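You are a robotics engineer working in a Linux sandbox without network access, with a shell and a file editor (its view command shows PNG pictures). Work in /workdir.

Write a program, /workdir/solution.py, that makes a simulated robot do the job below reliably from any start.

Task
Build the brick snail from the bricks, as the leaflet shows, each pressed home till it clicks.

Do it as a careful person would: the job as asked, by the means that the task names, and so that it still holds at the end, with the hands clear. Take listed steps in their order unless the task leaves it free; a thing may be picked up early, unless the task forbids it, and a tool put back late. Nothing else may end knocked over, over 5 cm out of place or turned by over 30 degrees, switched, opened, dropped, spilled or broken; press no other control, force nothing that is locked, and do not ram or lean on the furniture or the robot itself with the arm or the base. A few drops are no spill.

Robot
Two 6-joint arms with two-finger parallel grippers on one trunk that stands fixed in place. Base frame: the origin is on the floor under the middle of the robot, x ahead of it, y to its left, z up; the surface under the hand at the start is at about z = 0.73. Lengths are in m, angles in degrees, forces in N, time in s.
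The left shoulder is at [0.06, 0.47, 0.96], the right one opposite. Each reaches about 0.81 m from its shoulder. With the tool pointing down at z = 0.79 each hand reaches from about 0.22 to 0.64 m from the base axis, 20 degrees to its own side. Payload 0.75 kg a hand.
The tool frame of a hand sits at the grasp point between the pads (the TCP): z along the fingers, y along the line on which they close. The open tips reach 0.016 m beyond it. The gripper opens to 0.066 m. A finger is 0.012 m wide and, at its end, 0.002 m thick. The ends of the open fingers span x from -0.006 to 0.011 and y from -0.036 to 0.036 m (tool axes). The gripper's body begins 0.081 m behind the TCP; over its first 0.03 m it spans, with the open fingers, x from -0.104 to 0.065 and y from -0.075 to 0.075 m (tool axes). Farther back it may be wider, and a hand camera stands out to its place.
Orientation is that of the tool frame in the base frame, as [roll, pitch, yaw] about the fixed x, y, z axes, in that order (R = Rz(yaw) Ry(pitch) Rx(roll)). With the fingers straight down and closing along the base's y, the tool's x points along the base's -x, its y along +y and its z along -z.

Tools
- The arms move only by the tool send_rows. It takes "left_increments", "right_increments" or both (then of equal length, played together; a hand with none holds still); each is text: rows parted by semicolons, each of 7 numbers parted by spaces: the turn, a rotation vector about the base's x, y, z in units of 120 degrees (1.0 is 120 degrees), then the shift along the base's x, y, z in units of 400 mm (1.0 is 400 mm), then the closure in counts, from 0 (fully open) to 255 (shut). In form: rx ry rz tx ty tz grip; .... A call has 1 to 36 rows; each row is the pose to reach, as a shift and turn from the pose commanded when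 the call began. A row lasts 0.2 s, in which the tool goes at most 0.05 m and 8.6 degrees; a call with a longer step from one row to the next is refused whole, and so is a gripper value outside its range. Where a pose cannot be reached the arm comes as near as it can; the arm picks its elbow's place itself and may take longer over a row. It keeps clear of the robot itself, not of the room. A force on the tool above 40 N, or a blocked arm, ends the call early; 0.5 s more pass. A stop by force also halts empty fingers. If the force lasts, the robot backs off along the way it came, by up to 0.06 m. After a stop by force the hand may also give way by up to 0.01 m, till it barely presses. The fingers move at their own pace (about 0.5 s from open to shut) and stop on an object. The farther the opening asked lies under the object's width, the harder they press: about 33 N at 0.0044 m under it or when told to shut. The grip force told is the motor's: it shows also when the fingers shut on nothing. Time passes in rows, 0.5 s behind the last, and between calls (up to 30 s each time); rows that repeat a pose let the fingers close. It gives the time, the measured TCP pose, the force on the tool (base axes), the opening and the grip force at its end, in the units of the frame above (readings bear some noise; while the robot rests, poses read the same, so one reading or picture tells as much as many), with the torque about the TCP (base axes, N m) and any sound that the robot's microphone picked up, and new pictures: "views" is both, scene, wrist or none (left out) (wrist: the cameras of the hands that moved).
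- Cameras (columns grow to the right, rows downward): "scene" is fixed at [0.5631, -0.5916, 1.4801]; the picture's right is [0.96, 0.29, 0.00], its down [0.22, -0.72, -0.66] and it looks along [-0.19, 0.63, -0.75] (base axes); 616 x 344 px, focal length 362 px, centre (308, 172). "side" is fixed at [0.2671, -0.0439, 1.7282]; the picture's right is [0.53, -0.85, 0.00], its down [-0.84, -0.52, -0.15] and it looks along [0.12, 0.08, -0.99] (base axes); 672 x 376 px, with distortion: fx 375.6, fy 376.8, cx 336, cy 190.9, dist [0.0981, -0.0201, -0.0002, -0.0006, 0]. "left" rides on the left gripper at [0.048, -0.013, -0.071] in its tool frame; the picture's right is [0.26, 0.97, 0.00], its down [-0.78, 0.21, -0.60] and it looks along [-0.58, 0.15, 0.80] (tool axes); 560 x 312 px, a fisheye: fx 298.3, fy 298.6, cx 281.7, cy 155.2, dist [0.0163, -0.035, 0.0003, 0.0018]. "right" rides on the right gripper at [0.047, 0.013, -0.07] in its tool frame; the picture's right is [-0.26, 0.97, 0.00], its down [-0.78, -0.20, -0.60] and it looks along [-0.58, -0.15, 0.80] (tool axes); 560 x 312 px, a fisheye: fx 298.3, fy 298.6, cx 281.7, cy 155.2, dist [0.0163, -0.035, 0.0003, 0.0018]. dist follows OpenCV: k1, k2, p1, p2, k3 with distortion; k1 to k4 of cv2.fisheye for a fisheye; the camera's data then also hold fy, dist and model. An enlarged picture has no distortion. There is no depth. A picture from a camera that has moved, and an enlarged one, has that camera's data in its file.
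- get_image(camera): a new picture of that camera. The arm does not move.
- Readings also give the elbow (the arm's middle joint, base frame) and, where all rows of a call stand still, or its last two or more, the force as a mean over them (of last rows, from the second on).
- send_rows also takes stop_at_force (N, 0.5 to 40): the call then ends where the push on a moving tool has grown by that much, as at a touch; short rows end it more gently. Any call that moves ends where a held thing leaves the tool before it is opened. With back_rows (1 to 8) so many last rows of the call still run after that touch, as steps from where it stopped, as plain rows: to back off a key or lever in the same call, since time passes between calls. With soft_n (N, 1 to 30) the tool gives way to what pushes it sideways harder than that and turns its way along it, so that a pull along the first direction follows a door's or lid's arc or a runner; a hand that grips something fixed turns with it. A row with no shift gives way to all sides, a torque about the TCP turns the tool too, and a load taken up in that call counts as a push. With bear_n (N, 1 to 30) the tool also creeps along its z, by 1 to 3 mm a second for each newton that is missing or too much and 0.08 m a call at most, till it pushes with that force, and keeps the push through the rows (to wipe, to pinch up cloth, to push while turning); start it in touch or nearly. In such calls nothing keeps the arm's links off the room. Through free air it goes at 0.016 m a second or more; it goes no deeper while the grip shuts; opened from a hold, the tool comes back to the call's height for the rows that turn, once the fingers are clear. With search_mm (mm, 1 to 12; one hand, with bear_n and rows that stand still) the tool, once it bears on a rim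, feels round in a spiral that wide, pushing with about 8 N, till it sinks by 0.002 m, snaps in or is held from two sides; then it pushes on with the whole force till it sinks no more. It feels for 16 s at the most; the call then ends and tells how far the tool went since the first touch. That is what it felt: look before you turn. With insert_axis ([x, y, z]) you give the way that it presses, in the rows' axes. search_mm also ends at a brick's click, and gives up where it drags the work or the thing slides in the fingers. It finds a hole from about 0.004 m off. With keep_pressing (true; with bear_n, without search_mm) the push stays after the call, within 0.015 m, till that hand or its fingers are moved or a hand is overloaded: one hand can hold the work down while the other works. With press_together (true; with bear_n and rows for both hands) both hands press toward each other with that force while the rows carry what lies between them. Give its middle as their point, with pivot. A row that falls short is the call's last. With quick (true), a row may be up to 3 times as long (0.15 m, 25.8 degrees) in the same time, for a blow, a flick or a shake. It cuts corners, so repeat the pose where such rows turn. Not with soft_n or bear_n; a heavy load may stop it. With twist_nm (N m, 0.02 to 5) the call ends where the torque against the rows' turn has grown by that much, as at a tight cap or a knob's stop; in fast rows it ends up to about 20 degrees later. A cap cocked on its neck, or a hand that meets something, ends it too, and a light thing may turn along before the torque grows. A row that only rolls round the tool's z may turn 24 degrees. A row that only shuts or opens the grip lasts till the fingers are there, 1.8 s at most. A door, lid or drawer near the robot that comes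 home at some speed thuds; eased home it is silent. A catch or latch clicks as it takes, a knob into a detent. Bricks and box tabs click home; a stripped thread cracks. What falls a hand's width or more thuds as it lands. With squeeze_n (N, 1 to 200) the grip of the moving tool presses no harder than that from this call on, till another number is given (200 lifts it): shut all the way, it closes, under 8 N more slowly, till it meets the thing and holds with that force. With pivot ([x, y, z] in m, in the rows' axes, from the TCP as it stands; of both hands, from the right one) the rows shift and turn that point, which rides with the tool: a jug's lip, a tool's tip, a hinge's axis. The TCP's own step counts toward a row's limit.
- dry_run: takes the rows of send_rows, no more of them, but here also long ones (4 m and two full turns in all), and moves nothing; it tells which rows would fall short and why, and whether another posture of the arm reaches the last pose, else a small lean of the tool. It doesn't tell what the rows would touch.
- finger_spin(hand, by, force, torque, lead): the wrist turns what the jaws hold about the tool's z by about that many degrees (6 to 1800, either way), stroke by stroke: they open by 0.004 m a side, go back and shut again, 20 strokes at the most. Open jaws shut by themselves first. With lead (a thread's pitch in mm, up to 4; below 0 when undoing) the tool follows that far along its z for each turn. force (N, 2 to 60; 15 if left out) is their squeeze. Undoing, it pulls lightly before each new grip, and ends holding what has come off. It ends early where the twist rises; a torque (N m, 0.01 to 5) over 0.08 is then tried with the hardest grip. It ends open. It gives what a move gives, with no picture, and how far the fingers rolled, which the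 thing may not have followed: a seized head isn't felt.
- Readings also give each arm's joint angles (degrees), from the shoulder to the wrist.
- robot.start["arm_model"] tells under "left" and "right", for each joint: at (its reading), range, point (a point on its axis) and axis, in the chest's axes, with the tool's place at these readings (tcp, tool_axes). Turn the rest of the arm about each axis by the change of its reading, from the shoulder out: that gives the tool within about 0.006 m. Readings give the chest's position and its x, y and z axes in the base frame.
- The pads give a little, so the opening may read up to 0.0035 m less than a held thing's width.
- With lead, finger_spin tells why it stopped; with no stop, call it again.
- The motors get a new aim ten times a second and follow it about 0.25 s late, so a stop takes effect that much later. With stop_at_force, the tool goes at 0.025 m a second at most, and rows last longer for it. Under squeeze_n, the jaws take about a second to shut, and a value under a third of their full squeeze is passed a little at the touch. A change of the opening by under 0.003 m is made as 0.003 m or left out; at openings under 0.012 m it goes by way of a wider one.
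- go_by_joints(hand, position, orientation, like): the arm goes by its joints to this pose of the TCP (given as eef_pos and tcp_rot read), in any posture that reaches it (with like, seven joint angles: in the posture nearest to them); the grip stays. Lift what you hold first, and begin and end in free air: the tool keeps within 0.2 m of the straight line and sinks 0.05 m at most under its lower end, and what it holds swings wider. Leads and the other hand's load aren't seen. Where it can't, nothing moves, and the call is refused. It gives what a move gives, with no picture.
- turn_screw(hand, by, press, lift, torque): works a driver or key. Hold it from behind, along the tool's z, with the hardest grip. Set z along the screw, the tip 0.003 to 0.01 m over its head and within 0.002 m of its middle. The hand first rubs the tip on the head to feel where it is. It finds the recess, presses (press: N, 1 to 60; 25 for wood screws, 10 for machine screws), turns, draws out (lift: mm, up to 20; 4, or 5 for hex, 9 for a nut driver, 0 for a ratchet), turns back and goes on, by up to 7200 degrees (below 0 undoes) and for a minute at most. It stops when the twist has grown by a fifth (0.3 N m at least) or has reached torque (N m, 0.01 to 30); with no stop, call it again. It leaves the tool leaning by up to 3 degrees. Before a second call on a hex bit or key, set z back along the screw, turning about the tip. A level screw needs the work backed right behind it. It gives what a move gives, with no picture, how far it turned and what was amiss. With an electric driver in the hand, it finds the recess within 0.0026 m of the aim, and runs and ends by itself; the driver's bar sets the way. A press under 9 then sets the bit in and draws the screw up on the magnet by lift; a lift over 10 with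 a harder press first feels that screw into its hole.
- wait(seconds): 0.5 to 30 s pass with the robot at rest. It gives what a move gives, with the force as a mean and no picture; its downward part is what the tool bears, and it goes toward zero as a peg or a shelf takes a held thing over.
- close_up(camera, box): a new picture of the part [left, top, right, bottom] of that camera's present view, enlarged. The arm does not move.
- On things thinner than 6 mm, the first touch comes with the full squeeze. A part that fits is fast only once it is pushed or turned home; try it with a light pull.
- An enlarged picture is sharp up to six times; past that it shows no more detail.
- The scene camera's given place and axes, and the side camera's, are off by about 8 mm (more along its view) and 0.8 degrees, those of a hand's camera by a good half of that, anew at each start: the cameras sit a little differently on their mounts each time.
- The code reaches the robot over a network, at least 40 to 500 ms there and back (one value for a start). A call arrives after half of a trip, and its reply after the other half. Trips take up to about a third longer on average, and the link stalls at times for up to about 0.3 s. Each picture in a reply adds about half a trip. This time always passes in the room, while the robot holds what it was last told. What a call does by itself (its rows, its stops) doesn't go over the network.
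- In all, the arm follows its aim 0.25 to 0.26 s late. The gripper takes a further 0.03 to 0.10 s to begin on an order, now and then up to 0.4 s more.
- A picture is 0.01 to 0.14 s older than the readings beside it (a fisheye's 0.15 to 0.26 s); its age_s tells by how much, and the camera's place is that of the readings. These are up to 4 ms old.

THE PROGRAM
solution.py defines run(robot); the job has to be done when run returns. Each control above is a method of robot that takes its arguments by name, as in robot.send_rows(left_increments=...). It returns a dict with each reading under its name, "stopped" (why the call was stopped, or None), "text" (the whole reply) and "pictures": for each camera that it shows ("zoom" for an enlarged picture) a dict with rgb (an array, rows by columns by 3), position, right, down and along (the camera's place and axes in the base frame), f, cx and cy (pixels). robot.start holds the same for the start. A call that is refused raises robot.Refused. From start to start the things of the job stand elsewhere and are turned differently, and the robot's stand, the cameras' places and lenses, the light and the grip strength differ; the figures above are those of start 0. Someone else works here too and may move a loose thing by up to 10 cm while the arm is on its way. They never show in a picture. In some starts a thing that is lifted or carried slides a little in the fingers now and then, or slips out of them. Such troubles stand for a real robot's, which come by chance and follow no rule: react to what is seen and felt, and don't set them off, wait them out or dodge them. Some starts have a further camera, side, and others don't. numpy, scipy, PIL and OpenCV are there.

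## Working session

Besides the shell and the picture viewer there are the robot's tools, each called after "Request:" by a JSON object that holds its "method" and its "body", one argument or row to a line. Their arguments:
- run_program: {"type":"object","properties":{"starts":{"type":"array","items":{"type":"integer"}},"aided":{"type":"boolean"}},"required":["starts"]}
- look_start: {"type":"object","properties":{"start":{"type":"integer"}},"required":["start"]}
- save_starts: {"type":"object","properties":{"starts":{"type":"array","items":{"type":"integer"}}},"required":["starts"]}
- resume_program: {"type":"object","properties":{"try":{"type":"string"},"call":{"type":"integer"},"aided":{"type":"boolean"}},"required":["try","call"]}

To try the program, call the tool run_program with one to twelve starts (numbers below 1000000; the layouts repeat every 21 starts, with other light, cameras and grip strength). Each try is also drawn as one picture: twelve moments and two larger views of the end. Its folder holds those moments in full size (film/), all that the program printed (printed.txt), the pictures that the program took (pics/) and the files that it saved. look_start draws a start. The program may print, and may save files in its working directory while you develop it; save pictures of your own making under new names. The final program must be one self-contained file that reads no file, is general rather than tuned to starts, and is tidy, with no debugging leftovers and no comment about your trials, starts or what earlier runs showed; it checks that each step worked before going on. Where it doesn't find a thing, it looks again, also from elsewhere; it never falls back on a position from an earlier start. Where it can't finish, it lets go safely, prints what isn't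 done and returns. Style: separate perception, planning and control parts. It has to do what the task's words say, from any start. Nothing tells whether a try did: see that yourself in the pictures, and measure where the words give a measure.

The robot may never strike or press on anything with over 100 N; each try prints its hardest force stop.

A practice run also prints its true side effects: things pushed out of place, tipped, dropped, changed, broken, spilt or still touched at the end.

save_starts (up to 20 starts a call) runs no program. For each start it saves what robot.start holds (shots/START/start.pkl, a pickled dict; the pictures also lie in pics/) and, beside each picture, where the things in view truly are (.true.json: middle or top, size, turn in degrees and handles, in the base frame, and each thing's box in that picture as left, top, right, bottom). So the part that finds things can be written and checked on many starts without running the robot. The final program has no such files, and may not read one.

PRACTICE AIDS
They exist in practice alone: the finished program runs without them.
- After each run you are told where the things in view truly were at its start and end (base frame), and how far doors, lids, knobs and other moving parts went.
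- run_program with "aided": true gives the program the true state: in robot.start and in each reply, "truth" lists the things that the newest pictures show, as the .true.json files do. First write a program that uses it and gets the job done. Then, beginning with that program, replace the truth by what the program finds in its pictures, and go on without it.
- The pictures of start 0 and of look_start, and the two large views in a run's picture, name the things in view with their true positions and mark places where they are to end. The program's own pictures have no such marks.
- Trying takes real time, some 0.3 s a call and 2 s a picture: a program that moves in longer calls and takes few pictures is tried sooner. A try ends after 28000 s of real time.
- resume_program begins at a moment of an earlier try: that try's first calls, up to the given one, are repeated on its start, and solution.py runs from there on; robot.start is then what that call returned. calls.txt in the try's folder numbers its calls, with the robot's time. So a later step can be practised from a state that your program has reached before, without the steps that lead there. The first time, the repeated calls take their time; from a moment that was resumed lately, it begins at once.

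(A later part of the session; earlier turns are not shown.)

```bash
cd /workdir && cat src/f_kinematics.py src/g_plans.py
```

```text
# ======================================================================================
# Planning: the arm's kinematics.
# ======================================================================================

class Chain:
    """One arm: waist, shoulder, elbow and a wrist of three axes that meet in a point."""

    def __init__(self, model, chest):
        used = [k for k, axis in enumerate(model["axis"]) if norm(axis) > 0.5]
        self.used = used
        self.limits = np.array(model["range"])[used] * DEG
        points = apply(chest, np.array(model["point"])[used])
        self.shoulder = points[1]
        self.hand = np.sign(model["axis"][0][2])
        self.upper = norm(points[2] - points[1])
        self.fore = norm(points[4] - points[2])
        self.tool = norm(apply(chest, model["tcp"]) - points[4])
        upper = points[2] - points[1]
        self.crook = np.arctan2(norm(upper[:2]), upper[2]) - model["at"][1] * DEG

    def links(self, q):
        """The elbow's place, the wrist's place and the tool's pose."""
        plane = turn(UP * self.hand * q[0])
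        elbow = self.shoulder + self.upper * plane @ (np.sin(q[1] + self.crook), 0, np.cos(q[1] + self.crook))
        fore = plane @ turn((0, q[1] + q[2], 0))
        wrist = elbow + self.fore * fore[:, 2]
        axes = fore @ turn(UP * self.hand * q[3]) @ turn((0, q[4], 0)) @ turn(UP * self.hand * q[5])
        return elbow, wrist, pose(axes, wrist + self.tool * axes[:, 2])

    def forward(self, q):
        return self.links(q)[2]

    def stretch(self, frame):
        """How far the wrist is from the shoulder when the tool is at `frame`."""
        return norm(frame[:3, 3] - self.tool * frame[:3, 2] - self.shoulder)

    def solve(self, frame, near=None):
        """The joint angles for a tool pose, elbow up. Out of reach, the arm is stretched toward it.

        The last joint is not sent the long way round from `near` for a pose just past its end.
        """
        reach = frame[:3, 3] - self.tool * frame[:3, 2] - self.shoulder
        span = norm(reach)
        bearing = np.arctan2(reach[1], reach[0])
        inner, bend = np.arccos(np.clip([
            (self.upper ** 2 + span ** 2 - self.fore ** 2) / (2 * self.upper * span),
            (span ** 2 - self.upper ** 2 - self.fore ** 2) / (2 * self.upper * self.fore)], -1, 1))
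        lean = np.arctan2(norm(reach[:2]), reach[2]) - inner
        rest = (turn(UP * bearing) @ turn((0, lean + bend, 0))).T @ frame[:3, :3]
        q = np.array([self.hand * bearing, lean - self.crook, bend + self.crook,
                      self.hand * np.arctan2(rest[1, 2], rest[0, 2]), np.arccos(np.clip(rest[2, 2], -1, 1)),
                      self.hand * np.arctan2(rest[2, 1], -rest[2, 0])])
        if near is not None and abs(wrap(q[5] - near[5])) < 25 * DEG:
            q[5] = near[5] + wrap(q[5] - near[5])
        return q

    def steps(self, start, end):
        """Joint angles from `start` to `end`, kept inside their limits, each no more than a row from the last."""
        end = np.clip(end, self.limits[:, 0] + DEG, self.limits[:, 1] - DEG)
        step = difference(self.forward(end), self.forward(start))
        if norm(step[:3]) < 0.048 and norm(step[3:]) < 8.3 * DEG and np.abs(end - start).max() < 20 * DEG:
            return [end]
        middle = (start + end) / 2
        return self.steps(start, middle) + self.steps(middle, end)

    def jacobian(self, q):
        here = self.forward(q)
        return np.array([difference(self.forward(q + 1e-4 * step), here) / 1e-4 for step in np.eye(6)]).T


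# ======================================================================================
# Planning: grasps, free spots and the plate's place.
# ======================================================================================

DOWN = pose(turn((0, np.pi, 0)))
GRIP_DEPTH = 11.5 * MM
STUD_SPAN = PITCH + 2 * STUD_OUTER
FULL_OPENING = 66 * MM
PICK_REACH, SEAT_REACH = 0.59, 0.56
AMPLE, SCANT = 7 * MM, 1.5 * MM

Column = namedtuple("Column", "pose half top")
Grasp = namedtuple("Grasp", "cost tool opening")


def column_of(kind, frame):
    """The upright box that a part takes up."""
    corners = apply(frame, np.r_[kind.corners, kind.studs])
    across = unit(max(frame[:2, :3].T, key=norm))
    footprint = flat_pose(0, 0, 0, np.arctan2(across[1], across[0]))
    inside = apply(inverse(footprint), corners)
    low, high = inside.min(0), inside.max(0)
    return Column(footprint @ shift(*(low + high)[:2] / 2), (high - low)[:2] / 2, high[2])


def level_gaps(points, column):
    outside = np.abs(apply(inverse(column.pose), points)[..., :2]) - column.half
    return np.linalg.norm(np.maximum(outside, 0), axis=-1) + np.minimum(outside.max(-1), 0)


def clearance(points, columns):
    """How near the points come to the columns. Height above a column counts as room."""
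    return min([np.maximum(level_gaps(points, c), 2 * (points[..., 2] - c.top)).min() for c in columns], default=1.0)


def hand_points(opening):
    """Points on the fingers, the camera and the front of the gripper's body, in the tool's frame."""
    finger = [(share * (6 + 0.34 * min(h, 56)), side * (2.5 + 0.43 * min(h, 56)), 16 - h)
              for h in (0, 4, 8, 12, 18, 26, 36, 46, 56, 66, 76) for share in (-1, -0.5, 0, 0.5, 1) for side in (0, 1)]
    body = [(x, y, -81) for x in (-65, -32, 0, 32, 65) for y in (-75, -50, -25, 0, 25, 50, 75)]
    body += [(x, y, -81) for x in (-104, -85) for y in (-20, 20)] + [(x, y, -62) for x in (40, 60) for y in (-25, 0, 25)]
    return np.concatenate([*on_fingers(MM * np.array(finger), opening), MM * np.array(body)])


class Layout:
    """What is known of the things on the table."""

    def __init__(self, ground, plate):
        self.ground, self.plate = ground, plate
        self.loose, self.built = [], []

    def model(self):
        return PLATE.alone + [(brick.kind, brick.pose) for brick in self.built]

    def missing(self):
        return [place for place in LEAFLET if place not in self.built]

    def columns(self, but=(), near=None, within=0.2):
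        parts = [(piece.kind, piece.pose) for piece in self.loose + [self.plate] if piece not in but]
        parts += [(brick.kind, self.plate.pose @ brick.pose) for brick in self.built]
        return [column_of(kind, at) for kind, at in parts if near is None or apart(at, near) < within + kind.half[0]]


def within_reach(chain, tool, reach=PICK_REACH):
    q = chain.solve(tool)
    spare = np.minimum(q - chain.limits[:, 0], chain.limits[:, 1] - q)
    return chain.stretch(tool) < reach and spare.min() > 14 * DEG and q[4] > 16 * DEG


def holds(kind, for_building):
    """Ways to take an upright part: (cost, the tool's pose in the part's frame, width between the pads)."""
    if kind is PLATE:
        places = [(i * PITCH, j * PITCH) for i in range(-5, 6) for j in (-2, 0, 2)]
        for (x, y), quarter, lean in itertools.product(places, range(4), (0, -15, 15, -25, 25)):
            tips = flat_pose(x, y, PLATE_HEIGHT + 1 * MM, quarter * np.pi / 2) @ pose(turn((0, lean * DEG, 0)))
            yield 8 * np.hypot(x, y) + abs(lean) / 15, tips @ shift(z=FINGER_TIP) @ DOWN, STUD_SPAN
        return
    crosswise = kind is TWO or (kind is THREE and not for_building)
    yaws = range(0, 360, 15 if kind is ROUND else 90 if crosswise else 180)
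    leans = [(0, 0)] if for_building else itertools.product(range(-40, 41, 5), (0, -10, 10, -20, 20))
    for yaw, (lean, sideways) in itertools.product(yaws, leans):
        length, width = kind.half if yaw % 180 == 0 else kind.half[::-1]
        spare = min(max(length - 16 * MM, 0), 6 * MM if for_building else np.inf)
        for along in {0, -spare, spare}:
            depth = GRIP_DEPTH if for_building else 10 * MM if sideways else 8 * MM + abs(lean) * 0.08 * MM
            tips = shift(-3 * MM if kind is SLOPE else 0) @ flat_pose(0, 0, depth, yaw * DEG) @ shift(along)
            tool = tips @ pose(turn((0, lean * DEG, 0)) @ turn((sideways * DEG, 0, 0))) @ shift(z=FINGER_TIP) @ DOWN
            cost = (lean / 25) ** 2 + abs(sideways) / 4 + 40 * abs(along)
            yield cost, tool, 2 * width + abs(sideways) * 0.2 * MM


def rate_hold(chain, layout, tool, width, columns, margins=(8 * MM, 5 * MM, 3 * MM)):
    """The cost of bringing the open hand to this pose, and the best opening for it."""
    outward = unit((tool[:3, 3] - chain.shoulder)[:2])
    if tool[:2, 2] @ outward < -0.1 or not within_reach(chain, tool):
        return np.inf, 0.0
    safety, opening = -1.0, 0.0
    for margin in margins:
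        trial = min(width + 2 * margin, FULL_OPENING)
        room = min(clearance(apply(tool, hand_points(trial)), columns), (trial - width) / 2)
        safety, opening = max((safety, opening), (room, trial))
        if room >= margin - 1e-6:
            break
    if safety < SCANT:
        return np.inf, 0.0
    squeeze = max(AMPLE - safety, 0) / (3 * MM)
    brush = max(AMPLE - clearance(apply(tool, hand_points(opening)), layout.ground.tall), 0) / (6 * MM)
    strain = max(chain.stretch(tool) - 0.55, 0) / 0.04
    return squeeze ** 2 + brush ** 2 + strain ** 2 + abs(chain.solve(tool)[5]) / 8, opening


def grasps(chain, layout, piece, for_building=False):
    """All ways in which this arm can take a piece, the best first."""
    columns = layout.columns([piece], piece.pose)
    margins = (2.4 * MM,) if piece.kind is PLATE else (8 * MM, 5 * MM, 3 * MM)
    found = []
    for cost, hold, width in sorted(holds(piece.kind, for_building), key=lambda option: option[0]):
        if found and cost > found[0].cost + 2 and piece.kind is not PLATE:
            break
        extra, opening = rate_hold(chain, layout, piece.pose @ hold, width, columns, margins)
        if extra < np.inf:
            found = sorted(found + [Grasp(cost + extra, hold, opening)], key=lambda grasp: grasp.cost)
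    return found


def seatings(chain, layout, place, hold):
    """The poses, in the plate's frame, in which a brick so held can be set on its place, with costs, the best first."""
    found = []
    for twin in place.kind.twins(24):
        target = place.pose @ twin
        closing = (target @ hold)[:3, 1]
        across_the_wall = abs(closing[0 if place.kind is ROUND else 1]) > 0.99
        tool = layout.plate.pose @ target @ hold
        if across_the_wall and within_reach(chain, tool):
            found.append((abs(chain.solve(tool)[5]) / 8 + 100 * apart(target @ hold, shift(*footing(place))), target))
    return sorted(found, key=lambda option: option[0])


def building_grasp(chain, layout, piece, place):
    """The best grasp with which the piece can go straight to its place, if there is a good one."""
    options = [grasp._replace(cost=grasp.cost + cost) for grasp in grasps(chain, layout, piece, for_building=True)
               for cost, _ in seatings(chain, layout, place, grasp.tool)]
    return min(options, key=lambda grasp: grasp.cost, default=None)


def free_spots(builder, layout, piece, keep_off=()):
    """Spots where the building arm can take a brick up again, the best first, with their costs."""
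    spots = layout.ground.spots(30 * MM + piece.kind.half[0])
    span = np.linalg.norm(spots[:, :2] - builder.shoulder[:2], axis=1)
    room = np.min([level_gaps(spots, column) for column in layout.columns([piece]) + list(keep_off)], axis=0)
    room -= norm(piece.kind.half)
    beside_tall = np.min([level_gaps(spots, column) for column in layout.ground.tall] + [np.ones(len(spots))], axis=0)
    costs = (np.maximum(30 * MM - room, 0) / (10 * MM)) ** 2 + (np.maximum(span - 0.53, 0) / 0.03) ** 2
    costs += 4 * np.linalg.norm(spots[:, :2] - piece.pose[:2, 3], axis=1)
    good = np.flatnonzero((room > 8 * MM) & (span < PICK_REACH - 0.02) & (span > 0.25) & (beside_tall > 60 * MM))
    return [(costs[k], spots[k]) for k in good[np.argsort(costs[good])]]


def best_put_down(chain, builder, layout, piece, hold, opening, keep_off=()):
    """Where this arm best sets down a brick that it holds so: (cost, the brick's pose or None)."""
    best = np.inf, None
    for cost, spot in free_spots(builder, layout, piece, keep_off):
        if cost > best[0]:
            break
        if norm((spot - chain.shoulder)[:2]) > PICK_REACH + chain.tool * norm(hold[:2, 2]) + 0.02:
            continue
        columns = layout.columns([piece], shift(*spot))
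        for yaw in range(0, 360, 20):
            target = flat_pose(*spot, yaw * DEG)
            extra, _ = rate_hold(chain, layout, target @ hold, opening - 10 * MM, columns, (5 * MM,))
            if cost + extra < best[0]:
                again = holds(piece.kind, for_building=True)
                extra += min(c + rate_hold(builder, layout, target @ h, w, columns)[0] for c, h, w in again)
                best = min(best, (cost + extra, target), key=lambda option: option[0])
    return best


def plan_relay(chains, builder, layout, piece, keep_off=()):
    """The arm and the grasp with which a brick is best moved to a free spot, or None."""
    best = np.inf, None
    for chain in chains:
        tried = set()
        for grasp in grasps(chain, layout, piece):
            lean = round(norm(grasp.tool[:2, 2]), 1)
            if grasp.cost < best[0] and lean not in tried:
                tried.add(lean)
                cost, _ = best_put_down(chain, builder, layout, piece, grasp.tool, grasp.opening, keep_off)
                best = min(best, (grasp.cost + cost, (chain, grasp)), key=lambda option: option[0])
    return best[1]


def farthest_seat(chain, plate, places):
    """The longest stretch that the arm needs for these places, with the plate at this pose."""
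    return max(chain.stretch(plate @ place.pose @ shift(z=GRIP_DEPTH + FINGER_TIP + 10 * MM) @ DOWN) for place in places)


def sweep(start, goal):
    """Columns over the ground that the plate covers on its way."""
    step = difference(goal, start)
    return [Column(nudged(start, share * step), PLATE.half, TABLE + PLATE_HEIGHT) for share in np.linspace(0, 1, 6)]


def in_the_way(layout, goal):
    path = sweep(layout.plate.pose, goal)
    outlines = [apply(piece.pose, piece.kind.corners) for piece in layout.loose]
    return [piece for piece, corners in zip(layout.loose, outlines)
            if min(level_gaps(corners, column).min() for column in path) < 12 * MM]


def plan_site(chains, layout):
    """The arm that builds, and the plate's pose now and for building; a bare plate has no front or back."""
    options = []
    ticks = np.arange(-14, 15) * 15 * MM
    outline = box_corners((*-PLATE.half, 0), (*PLATE.half, 0))
    for chain, twin in itertools.product(chains, [np.eye(4)] if layout.built else PLATE.twins()):
        start = layout.plate.pose @ twin
        out_of_reach = sum(apart(piece.pose, shift(*chain.shoulder)) > PICK_REACH - 0.02 for piece in layout.loose)
        if farthest_seat(chain, start, layout.missing()) < SEAT_REACH:
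            options.append((0.3 * out_of_reach, chain, start, start))
        for yaw in np.arange(-60, 61, 15) * DEG:
            turned = nudged(start, np.r_[0, 0, 0, UP * yaw])
            wrists = np.array([(turned @ place.pose)[:3, 3] for place in layout.missing()])
            wrists += UP * (GRIP_DEPTH + FINGER_TIP + 10 * MM + chain.tool) - chain.shoulder
            moves = np.array(list(itertools.product(ticks, ticks, [0])))
            spans = np.linalg.norm(wrists + moves[:, None], axis=2).max(1)
            on_table = layout.ground.room(apply(turned, outline) + moves[:, None]).min(1) > 15 * MM
            for move in moves[on_table & (spans < SEAT_REACH - 0.012) & (spans > SEAT_REACH - 0.06)]:
                options.append((0.3 * out_of_reach + 1 + 12 * norm(move) + abs(yaw), chain, start, shift(*move) @ turned))
    best = np.inf, None
    for cost, chain, start, goal in sorted(options, key=lambda option: option[0]):
        if cost > best[0]:
            break
        if goal is not start:
            cost += len(in_the_way(layout, goal @ inverse(start) @ layout.plate.pose))
            if clearance(apply(goal, outline), layout.ground.tall) < 30 * MM:
                continue
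        best = min(best, (cost, (chain, start, goal)), key=lambda option: option[0])
    return best[1]


def passing_height(chain, layout, start, goal, points):
    """The height at which the TCP takes these points of the hand and its load clear over all on the way."""
    postures = np.linspace(chain.solve(start), chain.solve(goal), 13)
    relative = np.concatenate([points @ chain.forward(q)[:3, :3].T for q in postures])
    radius = np.linalg.norm(relative[:, :2], axis=1)
    path = np.linspace(start[:3, 3], goal[:3, 3], 40)
    height = TABLE + BRICK_HEIGHT + STUD_HEIGHT - relative[:, 2].min()
    for column in layout.columns() + layout.ground.tall:
        near = radius > level_gaps(path, column).min() - 20 * MM
        if near.any():
            height = max(height, column.top - relative[near, 2].min())
    return height + 14 * MM


def open_side(layout, place):
    """The direction, in the plate's frame, that leads away from a place's neighbours in its layer."""
    offsets = [place.pose[:3, 3] - brick.pose[:3, 3] for brick in layout.built]
    beside = [offset for offset in offsets if abs(offset[2]) < 1 * MM]
    return unit(min(beside, key=norm)) if beside else np.array([1.0, 0, 0])
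```

```bash
cd /workdir && cat src/h_arm.py src/i_hand.py
```

```text
# ======================================================================================
# Control: one arm, its gripper and its camera.
# ======================================================================================

STIFFNESS = np.array([43.0, 265.0, 190.0, 10.0, 37.0, 10.4])
BIAS_SPREAD = np.array([1.5, 1.5, 1.5, 2.5, 2.5, 2.5]) * DEG
HAND_VIEW = [80, 0, 480, 222]


class Setback(Exception):
    """A step did not work out, and the table has to be looked over again."""


class Give:
    """How far soft joints trail their aims: by their sag, by the play that friction leaves, and by a local trim."""

    def __init__(self, chain):
        self.chain, self.trim = chain, np.zeros(6)
        self.terms = np.tile([0.0, 1.0], (6, 1))
        self.doubt = np.tile(np.diag([0.25 * DEG, 0.5]) ** 2, (6, 1, 1))

    def _usual(self, q):
        reach = norm((self.chain.links(q)[1] - self.chain.shoulder)[:2])
        return DEG * np.array([[0, -0.05 - 2.75 * reach, -0.31, 0, 0, 0],
                               [0.12, 0.15 + 1.4 * reach, 0.12 + 0.7 * reach, 0.1, 0.16, 0.1]])

    def sag(self, q):
        return self._usual(q)[0] + self.terms[:, 0] + self.trim

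    def play(self, q):
        return self._usual(q)[1] * np.clip(self.terms[:, 1], 0.4, 2.2)

    def learn(self, aim, q, travel):
        """Takes in where the joints came to rest after they have moved by `travel` through free air."""
        if self.chain.stretch(self.chain.forward(q)) > SEAT_REACH:
            return
        sag, play = self._usual(q)
        for k in np.flatnonzero((np.abs(travel) > 0.5 * DEG) & (np.abs(travel) < 15 * DEG)):
            row, doubt = np.array([1, np.sign(travel[k]) * play[k]]), self.doubt[k]
            gain = doubt @ row / (row @ doubt @ row + (0.25 * DEG) ** 2)
            self.terms[k] += gain * np.clip(aim[k] - q[k] - sag[k] - row @ self.terms[k], -0.8 * DEG, 0.8 * DEG)
            self.doubt[k] = doubt - np.outer(gain, row @ doubt) + np.diag([0.02 * DEG, 0.02]) ** 2

    def correct(self, shortfall, gain):
        trim = self.trim + gain * shortfall
        self.trim = trim * min(1, 0.7 * DEG / (np.abs(trim).max() + 1e-9))


class Arm:
    """`tool` is where the hand truly is, as far as known: the reading, corrected by `bias`.

    `aim` is what the soft joints were last told.
    """

    def __init__(self, robot, side):
        self.robot, self.side = robot, side
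        start = robot.start
        chest = pose(np.array(start["chest axes"]).T, start["chest position"])
        self.chain = Chain(start["arm_model"][side], chest)
        self.bias, self.doubt = np.zeros(6), np.diag(BIAS_SPREAD ** 2)
        self.give = Give(self.chain)
        self.closure, self.sounds = 0, ""
        self._note(start)
        self.aim = self.joints + self.give.sag(self.joints)
        self.looked_from = self.joints
        self.mount = inverse(self.chain.forward(self.joints)) @ View(start["pictures"][side]).frame

    def _note(self, reply):
        self.reply = reply #D
        axes = Rotation.from_euler("xyz", reply[self.side + "_tcp_rot"], degrees=True).as_matrix()
        self.joints = self.chain.solve(pose(axes, reply[self.side + "_eef_pos"]))
        self.opening = reply[self.side + "_gripper_width"]
        self.squeeze = reply[self.side + "_grip_force"]
        self.force = reply.get(self.side + "_mean force", reply[self.side + "_ft_force"])
        self.moment = reply[self.side + "_moment"]

    def _listen(self, reply):
        lines = reply.get("text", "").splitlines()
        self.sounds += "".join(line for line in lines if line.startswith("heard"))
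        [log('      SOUND', line) for line in lines if line.startswith("heard")] #D
        return reply

    @property
    def tool(self):
        return self.chain.forward(self.joints + self.bias)

    def _joints_for(self, frame):
        return self.chain.solve(frame, self.joints + self.bias) - self.bias

    def _send(self, aims):
        """Plays joint aims as rows and rests on the last. Returns why the call was stopped, if it was."""
        rows = []
        for aim in aims:
            rows += self.chain.steps(rows[-1] if rows else self.aim, aim)
        rows += rows[-1:] * 2
        while rows:
            part, rows = rows[:36], rows[36:]
            steps = [difference(self.chain.forward(q), self.chain.forward(self.aim)) for q in part]
            numbers = [" ".join(f"{v:.6f}" for v in np.r_[s[3:] / (120 * DEG), s[:3] / 0.4]) for s in steps]
            text = ";".join(f"{row} {self.closure}" for row in numbers)
            reply = self._listen(self.robot.send_rows(**{self.side + "_increments": text}, views="none"))
            self._note(reply)
            self.aim = part[-1]
            [log('      TEXT', line) for line in reply['text'].splitlines() if ':' not in line[:24] and not line.startswith('heard') and 'joints allow' not in line] #D
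            if reply["stopped"] or "out of reach" in reply["text"]:
                log('      STOPPED', reply["stopped"], self.force, (self.aim - self.joints) / DEG, (self._felt_aim() - self.joints) / DEG) #D
                self.aim = self._felt_aim()
                return reply["stopped"] or "it cannot reach that far"
        return None

    def _felt_aim(self):
        """The aim that the joints are pulled toward, reckoned from the force that the stiff ones read."""
        stretch = -np.r_[self.force, self.moment] @ self.chain.jacobian(self.joints) / STIFFNESS
        return self.joints + self.give.sag(self.joints) + stretch * (0, 1, 1, 0, 1, 0)

    def _line(self, start, end, pace):
        """Joint aims that take the TCP along a straight line, easing in and out."""
        a, b = self.chain.forward(start), self.chain.forward(end)
        effort = max(norm(b[:3, 3] - a[:3, 3]) / 0.045, np.abs(end - start).max() / (12 * DEG),
                     norm(difference(b, a)[3:]) / (8 * DEG), 1e-6)
        count = int(np.ceil(1.3 * effort / pace))
        shares = np.arange(1, count + 1) / count
        aims = []
        for share in 0.5 * (shares + 0.5 - 0.5 * np.cos(np.pi * shares)):
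            q = start + share * (end - start)
            aims.append(self.chain.solve(pose(self.chain.forward(q)[:3, :3], (a + share * (b - a))[:3, 3]), q))
        return aims

    def go(self, *goals, pace=1.0, into_touch=False):
        """Moves the tool through these poses, leading each joint by its sag and its play."""
        if apart(goals[-1], self.tool) > 0.05:
            self.give.trim = np.zeros(6)
        aims, last, at = [], self.aim, self.joints
        for goal in goals:
            q = self._joints_for(goal)
            lead = np.where(np.abs(q - at) > 0.3 * self.give.play(q), np.sign(q - at), 0)
            taut = at + self.give.sag(at) + lead * self.give.play(at)
            aims += self._line(last, taut, 1.0) + self._line(taut, q + self.give.sag(q) + lead * self.give.play(q), pace)
            last, at, travel = aims[-1], q, q - at
        stopped = self._send(aims)
        if stopped:
            raise Setback(f"the {self.side} arm was stopped: {stopped}")
        if not into_touch and norm(self.chain.jacobian(at)[:3] @ travel) < 45 * MM:
            self.give.learn(self.aim, self.joints, travel)
        log('      go', fmt(difference(self.tool, goals[-1])), 't %.0f' % self.reply['time'], 'w', self.opening, self.force, 'sync', (self._felt_aim() - self.aim)[[1, 2, 4]] / DEG) #D

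    def settle(self, goal, tolerance):
        """Brings the tool to a pose in free air. If the joints fall short, it comes again from a run-up."""
        self.go(goal, pace=0.6)
        for tries in range(4):
            if self.miss(goal) < tolerance:
                return
            if tries:
                self.give.correct(self._joints_for(goal) - self.joints, 0.6)
            self.go(self.run_up(goal, unit(self.chain.shoulder - goal[:3, 3])), pace=0.6)
            self.go(goal, pace=0.4)

    def dip(self, goal, height):
        """Comes straight down to a pose from this height above it. Returns whether it got there."""
        for _ in range(4):
            self.settle(raised(goal, height), 1.8 * MM)
            self.go(goal, pace=0.4, into_touch=True)
            miss = difference(goal, self.tool)
            if abs(miss[2]) < 2.2 * MM and norm(miss[:2]) < 3.5 * MM:
                return True
            if abs(miss[2]) < 5 * MM:
                self.give.correct(self._joints_for(raised(self.tool, miss[2])) - self.joints, 0.6)
        return False

    def miss(self, goal):
        return norm(difference(goal, self.tool)[:3])

    def run_up(self, frame, away):
        """A pose a little above `frame` and toward `away`, from which every joint has to move to reach it."""
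        q = self.chain.solve(frame)
        outward = unit((frame[:3, 3] - self.chain.shoulder) * (1, 1, 0))
        back = self.chain.solve(shift(*np.copysign(5 * MM, outward @ away) * outward + 7 * MM * UP) @ frame)
        sides = np.where(away @ self.chain.jacobian(q)[:3] < 0, -1, 1)
        return self.chain.forward(back + np.array([0.3 * sides[0], 0, 0, 0.45 * sides[3], 0, 0.5]) * DEG)

    def swoop(self, over, goal, touch, gain):
        """Goes from a run-up to `over` and straight down toward `goal`; learns from where it lands.

        The tool is expected to be held up at the pose `touch` or under it.
        """
        middle, end = self._joints_for(over), self._joints_for(goal)
        lead = np.sign(middle - self.joints)
        lead[[1, 4]] = np.sign(end - middle)[[1, 4]]
        path = np.r_[np.linspace(self.joints, middle, 4), np.linspace(middle, end, 4)[1:]]
        if self._send(path + self.give.sag(end) + lead * self.give.play(end)):
            raise Setback("the arm was stopped on its way down")
        wanted = raised(touch, min(self.tool[2, 3] - touch[2, 3], 0))
        self.give.correct(self._joints_for(wanted) - self.joints, gain)

    def push(self, force, way=-UP):
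        """Leans on what the tool touches, by loading each joint's spring in proportion."""
        torque = force * way @ self.chain.jacobian(self.joints + self.bias)[:3]
        lead = self.give.play(self.joints) * np.clip(torque / 0.3, -1, 1)
        goal = self.joints + self.give.sag(self.joints) + torque / STIFFNESS + lead
        count = 2 + int(np.abs(goal - self.aim).max() / (0.6 * DEG))
        self._send(np.linspace(self.aim, goal, count)[1:])
        log('      push', force, self.force, 'sync', (self._felt_aim() - self.aim)[[1, 2, 4]] / DEG, 'xyz', self.tool[:3, 3] / MM, 'w', self.opening) #D

    def grip(self, opening):
        self.closure = int(np.clip(round(255 * (1 - opening / FULL_OPENING)), 0, 255))
        self._send([self.aim])

    def look(self):
        view = View(self._listen(self.robot.close_up(camera=self.side, box=HAND_VIEW))["pictures"]["zoom"])
        view.frame = self.tool @ self.mount
        block_fingers(view, self.mount, self.opening)
        moved = min(norm(self.joints - self.looked_from), 1)
        self.doubt = self.doubt + np.eye(6) * ((0.03 * DEG) ** 2 + (0.6 * DEG) ** 2 * moved)
        self.looked_from = self.joints
        return view

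    def _sensitivity(self, place):
        """How a thing that is seen at this place moves with the bias of each joint."""
        jacobian = self.chain.jacobian(self.joints + self.bias)
        jacobian[:3] += np.cross(jacobian[3:].T, place - self.tool[:3, 3]).T
        return jacobian

    def measure(self, view, bodies, guess, unsure, slack, screens=()):
        """Fits a group that is near `guess`, with the covariance `unsure`, both in the base frame."""
        jacobian = self._sensitivity(guess[:3, 3])
        axes = np.kron(np.eye(2), view.frame[:3, :3])
        stiffness = axes.T @ np.linalg.inv(jacobian @ self.doubt @ jacobian.T + unsure) @ axes
        seen = inverse(view.frame) @ guess
        return refine(view, bodies, seen, slack, (seen, stiffness), screens)

    def learn(self, view, fit, known, unsure):
        """Corrects the bias by a fit of something whose pose is `known` with the covariance `unsure`."""
        seen = view.frame @ fit.pose
        jacobian = self._sensitivity(seen[:3, 3])
        axes = np.kron(np.eye(2), view.frame[:3, :3])
        blur = axes @ np.linalg.inv(fit.information + np.eye(6)) @ axes.T
        blur += covariance(0.2 * MM, 0.2 * MM, 0.1 * DEG, 0.1 * DEG)
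        gain = self.doubt @ jacobian.T @ np.linalg.inv(jacobian @ self.doubt @ jacobian.T + unsure + blur)
        self.bias = self.bias + gain @ difference(known, seen)
        self.doubt = self.doubt - gain @ jacobian @ self.doubt
        view.frame = self.tool @ self.mount


# ======================================================================================
# Control: taking, carrying and setting bricks.
# ======================================================================================

HOVER, RESTING, HOME = 6.5 * MM, 4.2 * MM, 2.2 * MM


class Hand(Arm):
    """An arm at work on the layout. `load` is the piece in its fingers, `held` that piece's pose in the tool."""

    def __init__(self, robot, side):
        super().__init__(robot, side)
        self.layout = self.load = self.held = self.held_score = None
        self.has_bearings = False
        outward = np.sign(self.chain.shoulder[1])
        self.ready = flat_pose(0.3, 0.42 * outward, 0.98, 0) @ DOWN
        self.parked = flat_pose(0.06, 0.47 * outward, 0.98, 70 * DEG * outward) @ shift(0.22) @ DOWN

    def travel(self, goal, pace=1.0):
        """Goes up, across and down to the goal, no higher than the things on the way call for."""
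        points = hand_points(self.opening)
        if self.load:
            points = np.r_[points, apply(self.held, self.load.kind.corners)]
        start = self.tool
        height = passing_height(self.chain, self.layout, start, goal, points)
        way = [raised(frame, height - frame[2, 3]) for frame in (start, goal) if height > frame[2, 3]]
        self.go(*way, goal, pace=pace)
        self.check_load()

    def check_load(self):
        if self.load and self.opening < 8 * MM:
            raise Setback(f"the {self.load} is not in the hand")

    def stand_by(self):
        if self.miss(self.ready) > 0.03:
            self.go(raised(self.tool, max(0.87 - self.tool[2, 3], 0)), self.ready)

    def park(self):
        if self.miss(self.parked) > 0.03:
            self.stand_by()
            self.go(self.parked)

    def sight(self, view, bodies, guess, radius, screens=()):
        """Fits a level group within `radius` of the guess. Returns the fit if it is a good one."""
        kind = bodies[0][0]
        yaws = np.arange(-2, 3) * min(5 * DEG, 2 * MM / kind.half[0]) if radius > 10 * MM and kind.symmetry else [0]
        unsure = covariance(10 * MM, 0.5 * MM, 0.1 * DEG, 5 * DEG)
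        for rise in (0, 6 * MM, -6 * MM):
            middle = raised(guess, rise)
            search = Search(view, apply(middle, UP * (kind.height + 2 * MM)), radius, norm(kind.half) + 25 * MM, 0.8 * MM)
            tries = [search.best(bodies, middle @ flat_pose(0, 0, 0, yaw), screens) for yaw in yaws]
            fit = self.measure(view, bodies, max(tries, key=lambda found: found[0])[1], unsure, 3 * MM, screens)
            fit = self.measure(view, bodies, view.frame @ fit.pose, unsure, 1 * MM, screens)
            if kind is PLATE and radius > PITCH / 2:
                fit = self.measure(view, bodies, view.frame @ count_studs(view, bodies, fit.pose, guess, screens), unsure, 1 * MM, screens)
            log('    sight', kind.form, kind.columns, 'rise', rise, '%.2f %.2f n%d' % (fit.score, fit.stud_score, fit.count), fmt(difference(view.frame @ fit.pose, guess))) #D
            if fit.score > GOOD_FIT and fit.count > 30:
                return fit
        save(draw(view, bodies, fit.pose), 'lost') #D
        return None

    def locate(self, piece, radius):
        """Looks for a piece and for what lies next to it, and notes where they are."""
        view = self.look()
        bodies = self.layout.model() if piece.kind is PLATE else piece.kind.alone
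        fit = self.sight(view, bodies, piece.pose, radius)
        if not fit:
            raise Setback(f"the {piece} is not where it was seen")
        save(draw(view, bodies, fit.pose), 'locate') #D
        self.learn(view, fit, piece.pose, covariance(8 * MM, 0.3 * MM, 0.05 * DEG, 1.5 * DEG))
        found = levelled(view.frame @ fit.pose, piece.pose[2, 3])
        moved = found[:3, 3] - piece.pose[:3, 3]
        piece.pose = found
        for other in self.layout.loose:
            if other is not piece and apart(other.pose, found) < norm(other.kind.half) + norm(piece.kind.half) + 30 * MM:
                other.pose = shift(*moved) @ other.pose
        return view

    def take_bearings(self):
        """Finds the camera's place on the hand and a first correction of the joints, over a brick."""
        self.stand_by()
        self.grip(FULL_OPENING)
        views = [self.look()]
        piece = min((piece for piece in self.layout.loose if piece.kind is not ROUND), default=self.layout.plate,
                    key=lambda piece: abs(apart(piece.pose, shift(*self.chain.shoulder)) - 0.42))
        outward = (piece.pose[:3, 3] - self.chain.shoulder)[:2]
        spot = self.chain.shoulder[:2] + unit(outward) * min(norm(outward), 0.55)
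        for yaw in (25, -25, 0):
            self.travel(flat_pose(*spot, TABLE + 0.1, np.arctan2(*outward[::-1]) + yaw * DEG) @ DOWN)
            views.append(self.look())
        self.mount, score = fit_mount(views, self.mount, self.opening)
        log('  mount', score, self.mount[:3, 3]) #D
        self.locate(piece, 35 * MM)
        self.has_bearings = True

    def take(self, piece, grasp):
        """Brings the open fingers round a piece by sight and shuts them on it."""
        self.grip(grasp.opening)
        self.travel(raised(piece.pose @ grasp.tool, 55 * MM))
        self.locate(piece, 28 * MM)
        self.go(raised(piece.pose @ grasp.tool, 24 * MM), pace=0.6)
        self.locate(piece, 6 * MM)
        if not self.dip(piece.pose @ grasp.tool, 17 * MM):
            raise Setback(f"the fingers do not get down to the {piece}")
        seen = inverse(self.tool) @ piece.pose
        self.grip(0)
        log('    shut', self.opening, self.squeeze) #D
        self.load, self.held, self.held_score = piece, between_the_pads(seen, piece.kind), 0.66
        self.check_load()

    def pick_up(self, piece, grasp):
        self.take(piece, grasp)
        self.layout.loose.remove(piece)
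        self.go(raised(self.tool, 28 * MM), pace=0.5)
        self.check_load()
        self.see_load(self.look())

    def see_load(self, view):
        """Finds how the brick lies in the fingers; it may have slid."""
        fit = fit_held(view, self.load.kind, self.mount, self.held, self.held_score - 0.08)
        log('    held %.2f n%d' % (fit.score, fit.count), fmt(difference(self.mount @ fit.pose, self.held))) #D
        if fit.score < (0.36 if norm(difference(self.mount @ fit.pose, self.held)[:3]) < 1.5 * MM else 0.5):
            save(draw(view, self.load.kind.alone, fit.pose), 'badheld') #D
            raise Setback(f"the {self.load} does not lie right in the hand")
        self.held, self.held_score = self.mount @ fit.pose, fit.score

    def let_go(self):
        """Opens a little, so as not to touch anything else, and draws the fingers out upward."""
        margin = 4.5 * MM if self.load.kind is PLATE else 9 * MM
        self.grip(self.opening + margin)
        self.load = None
        self.go(raised(self.tool, 30 * MM), pace=0.5)

    def put_down(self, target):
        """Sets the brick on the table, level, and lets go once the table carries it."""
        piece = self.load
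        self.travel(raised(target, 30 * MM) @ inverse(self.held))
        self.see_load(self.look())
        for depth in (3 * MM, 6 * MM, 10 * MM):
            goal = raised(target, -depth) @ inverse(self.held)
            self.go(goal, pace=0.3, into_touch=True)
            if self.tool[2, 3] > goal[2, 3] + 1.8 * MM:
                break
        piece.pose = levelled(self.tool @ self.held)
        self.layout.loose.append(piece)
        self.let_go()

    def slide_plate(self, goal):
        """Pinches the plate by its studs and slides it over the table."""
        plate = self.layout.plate
        grasp = next((grasp for grasp in grasps(self.chain, self.layout, plate)
                      if within_reach(self.chain, goal @ grasp.tool)
                      and abs(self.chain.solve(goal @ grasp.tool) - self.chain.solve(plate.pose @ grasp.tool))[5] < np.pi), None)
        if not grasp:
            raise Setback("the plate cannot be taken hold of")
        log('  plate grasp', grasp.cost, fmt(difference(grasp.tool, DOWN))) #D
        self.take(plate, grasp)
        self.go(raised(goal, 1 * MM) @ inverse(self.held), pace=0.3, into_touch=True)
        self.go(raised(goal, -1 * MM) @ inverse(self.held), into_touch=True)
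        plate.pose = levelled(self.tool @ self.held)
        self.let_go()
        self.locate(plate, 20 * MM)

    def see_site(self, *radii, stuck_at=None, steady=False):
        """Finds the held brick and the plate in one picture. Returns whether the plate hangs on the brick."""
        self.check_load()
        view, plate, model = self.look(), self.layout.plate, self.layout.model()
        if not steady:
            self.see_load(view)
        brick = inverse(self.mount) @ self.held
        screens = [(self.load.kind, brick)]
        if stuck_at is not None and hangs_on(view, model, brick, stuck_at, screens):
            return True
        fits = (self.sight(view, model, plate.pose, radius, screens) for radius in radii)
        fit = next(filter(None, fits), None)
        if not fit:
            raise Setback("the plate is not where it was seen")
        save(draw(view, self.load.kind.alone, brick, draw(view, model, fit.pose, screens=screens), (255, 0, 255)), 'site') #D
        self.learn(view, fit, plate.pose, covariance(8 * MM, 0.3 * MM, 0.05 * DEG, 1.5 * DEG))
        plate.pose = view.frame @ fit.pose
        return False

    def offset(self, target):
        log('    REL', fmt(difference(inverse(self.layout.plate.pose) @ self.tool @ self.held, target))) #D
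        return offset_from(self.layout.plate.pose @ target, self.tool @ self.held, self.load.kind)

    def find_studs(self, place, target):
        """Sets the held brick down again and again, until it sinks onto its studs."""
        layout = self.layout
        away = layout.plate.pose[:3, :3] @ open_side(layout, place)

        def tool_at(height):
            return layout.plate.pose @ raised(target, height) @ inverse(self.held)

        self.travel(raised(self.run_up(tool_at(HOVER), away), 27 * MM))
        self.see_site(28 * MM)
        touched, leaned = None, False
        for attempt in range(40):
            self.go(*[] if touched is None else [raised(touched, 7 * MM)], self.run_up(tool_at(HOVER), away), pace=0.4)
            if self.see_site(6 * MM, 28 * MM, stuck_at=target if leaned else None):
                log('  HANGS') #D
                self.go(touched, pace=0.3, into_touch=True)
                return
            self.swoop(tool_at(HOVER), tool_at(2.2 * MM), tool_at(RESTING), max(0.6 - 0.1 * attempt, 0.35))
            sideways, height = self.offset(target)
            leaned = sideways < 1.3 * MM or height < 3 * MM
            if self.sounds or (leaned and self.sinks(target)):
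                log('  SET', place, 'attempts', attempt + 1, self.sounds) #D
                return
            touched = self.tool
        raise Setback(f"the {self.load} does not find its studs")

    def sinks(self, target):
        """Leans on the brick where it has landed. Returns whether its studs have caught it."""
        for force in (2, 3.5) if self.load.kind is ROUND else (min(1.1 * self.squeeze, 24),):
            self.push(force)
            if self.sounds:
                return True
            self.see_site(6 * MM, 28 * MM, steady=self.load.kind is ROUND)
            sideways, height = self.offset(target)
            if sideways + height < 3.5 * MM:
                return True
        self.push(0)
        return False

    def press(self, place, most):
        """Presses harder step by step until something is heard.

        A round brick stands on the overhang, which bears little: there the push leans toward the neck.
        """
        forces, way = np.arange(min(most, 20), most + 1, 3), -UP
        if place.kind is ROUND:
            forces, way = np.arange(3, 16, 1.2), self.layout.plate.pose[:3, :3] @ (-0.25, 0, -1)
        for force in forces:
            if not self.sounds and norm(self.force) < 34:
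                self.push(force, way)
        self.push(0)

    def set_brick(self, place):
        """Sets the held brick on its studs, presses it and lets go."""
        targets = seatings(self.chain, self.layout, place, inverse(self.held))
        if not targets:
            raise Setback(f"the {self.load} cannot be set as it is held")
        self.sounds = ""
        self.find_studs(place, targets[0][1])
        self.press(place, min(1.2 * self.squeeze, 32))
        self.let_go()

    def press_from_above(self, place, most=32):
        """Presses on a brick's studs with the finger ends."""
        kind, plate = place.kind, self.layout.plate
        self.grip(0 if kind is ROUND else PITCH - 2 * MM)
        studs = apply(place.pose, kind.studs.mean(0))
        spot = studs if kind is SLOPE else np.r_[footing(place)[:2], studs[2]]
        holds = [shift(*spot) @ twin @ shift(z=FINGER_TIP) @ DOWN for twin in (ROUND if kind is ROUND else FOUR).twins()]
        hold = min(holds, key=lambda hold: norm(self.chain.solve(plate.pose @ hold) - self.joints))
        self.travel(raised(plate.pose @ hold, 30 * MM))
        self.locate(plate, 12 * MM)
        self.settle(raised(plate.pose @ hold, 9 * MM), 1.8 * MM)
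        self.sounds = ""
        self.go(raised(plate.pose @ hold, -1 * MM), pace=0.2, into_touch=True)
        self.press(place, most)
        self.go(raised(self.tool, 30 * MM), pace=0.5)

    def inspect(self, places):
        """How far each of these bricks stands off its place; one that is not seen there is far off."""
        self.grip(FULL_OPENING)
        view, model = self.locate(self.layout.plate, 12 * MM), self.layout.model()
        seen = self.sight(view, model, self.layout.plate.pose, 4 * MM).pose
        return [misfit(view, model, seen, place) for place in places]
```

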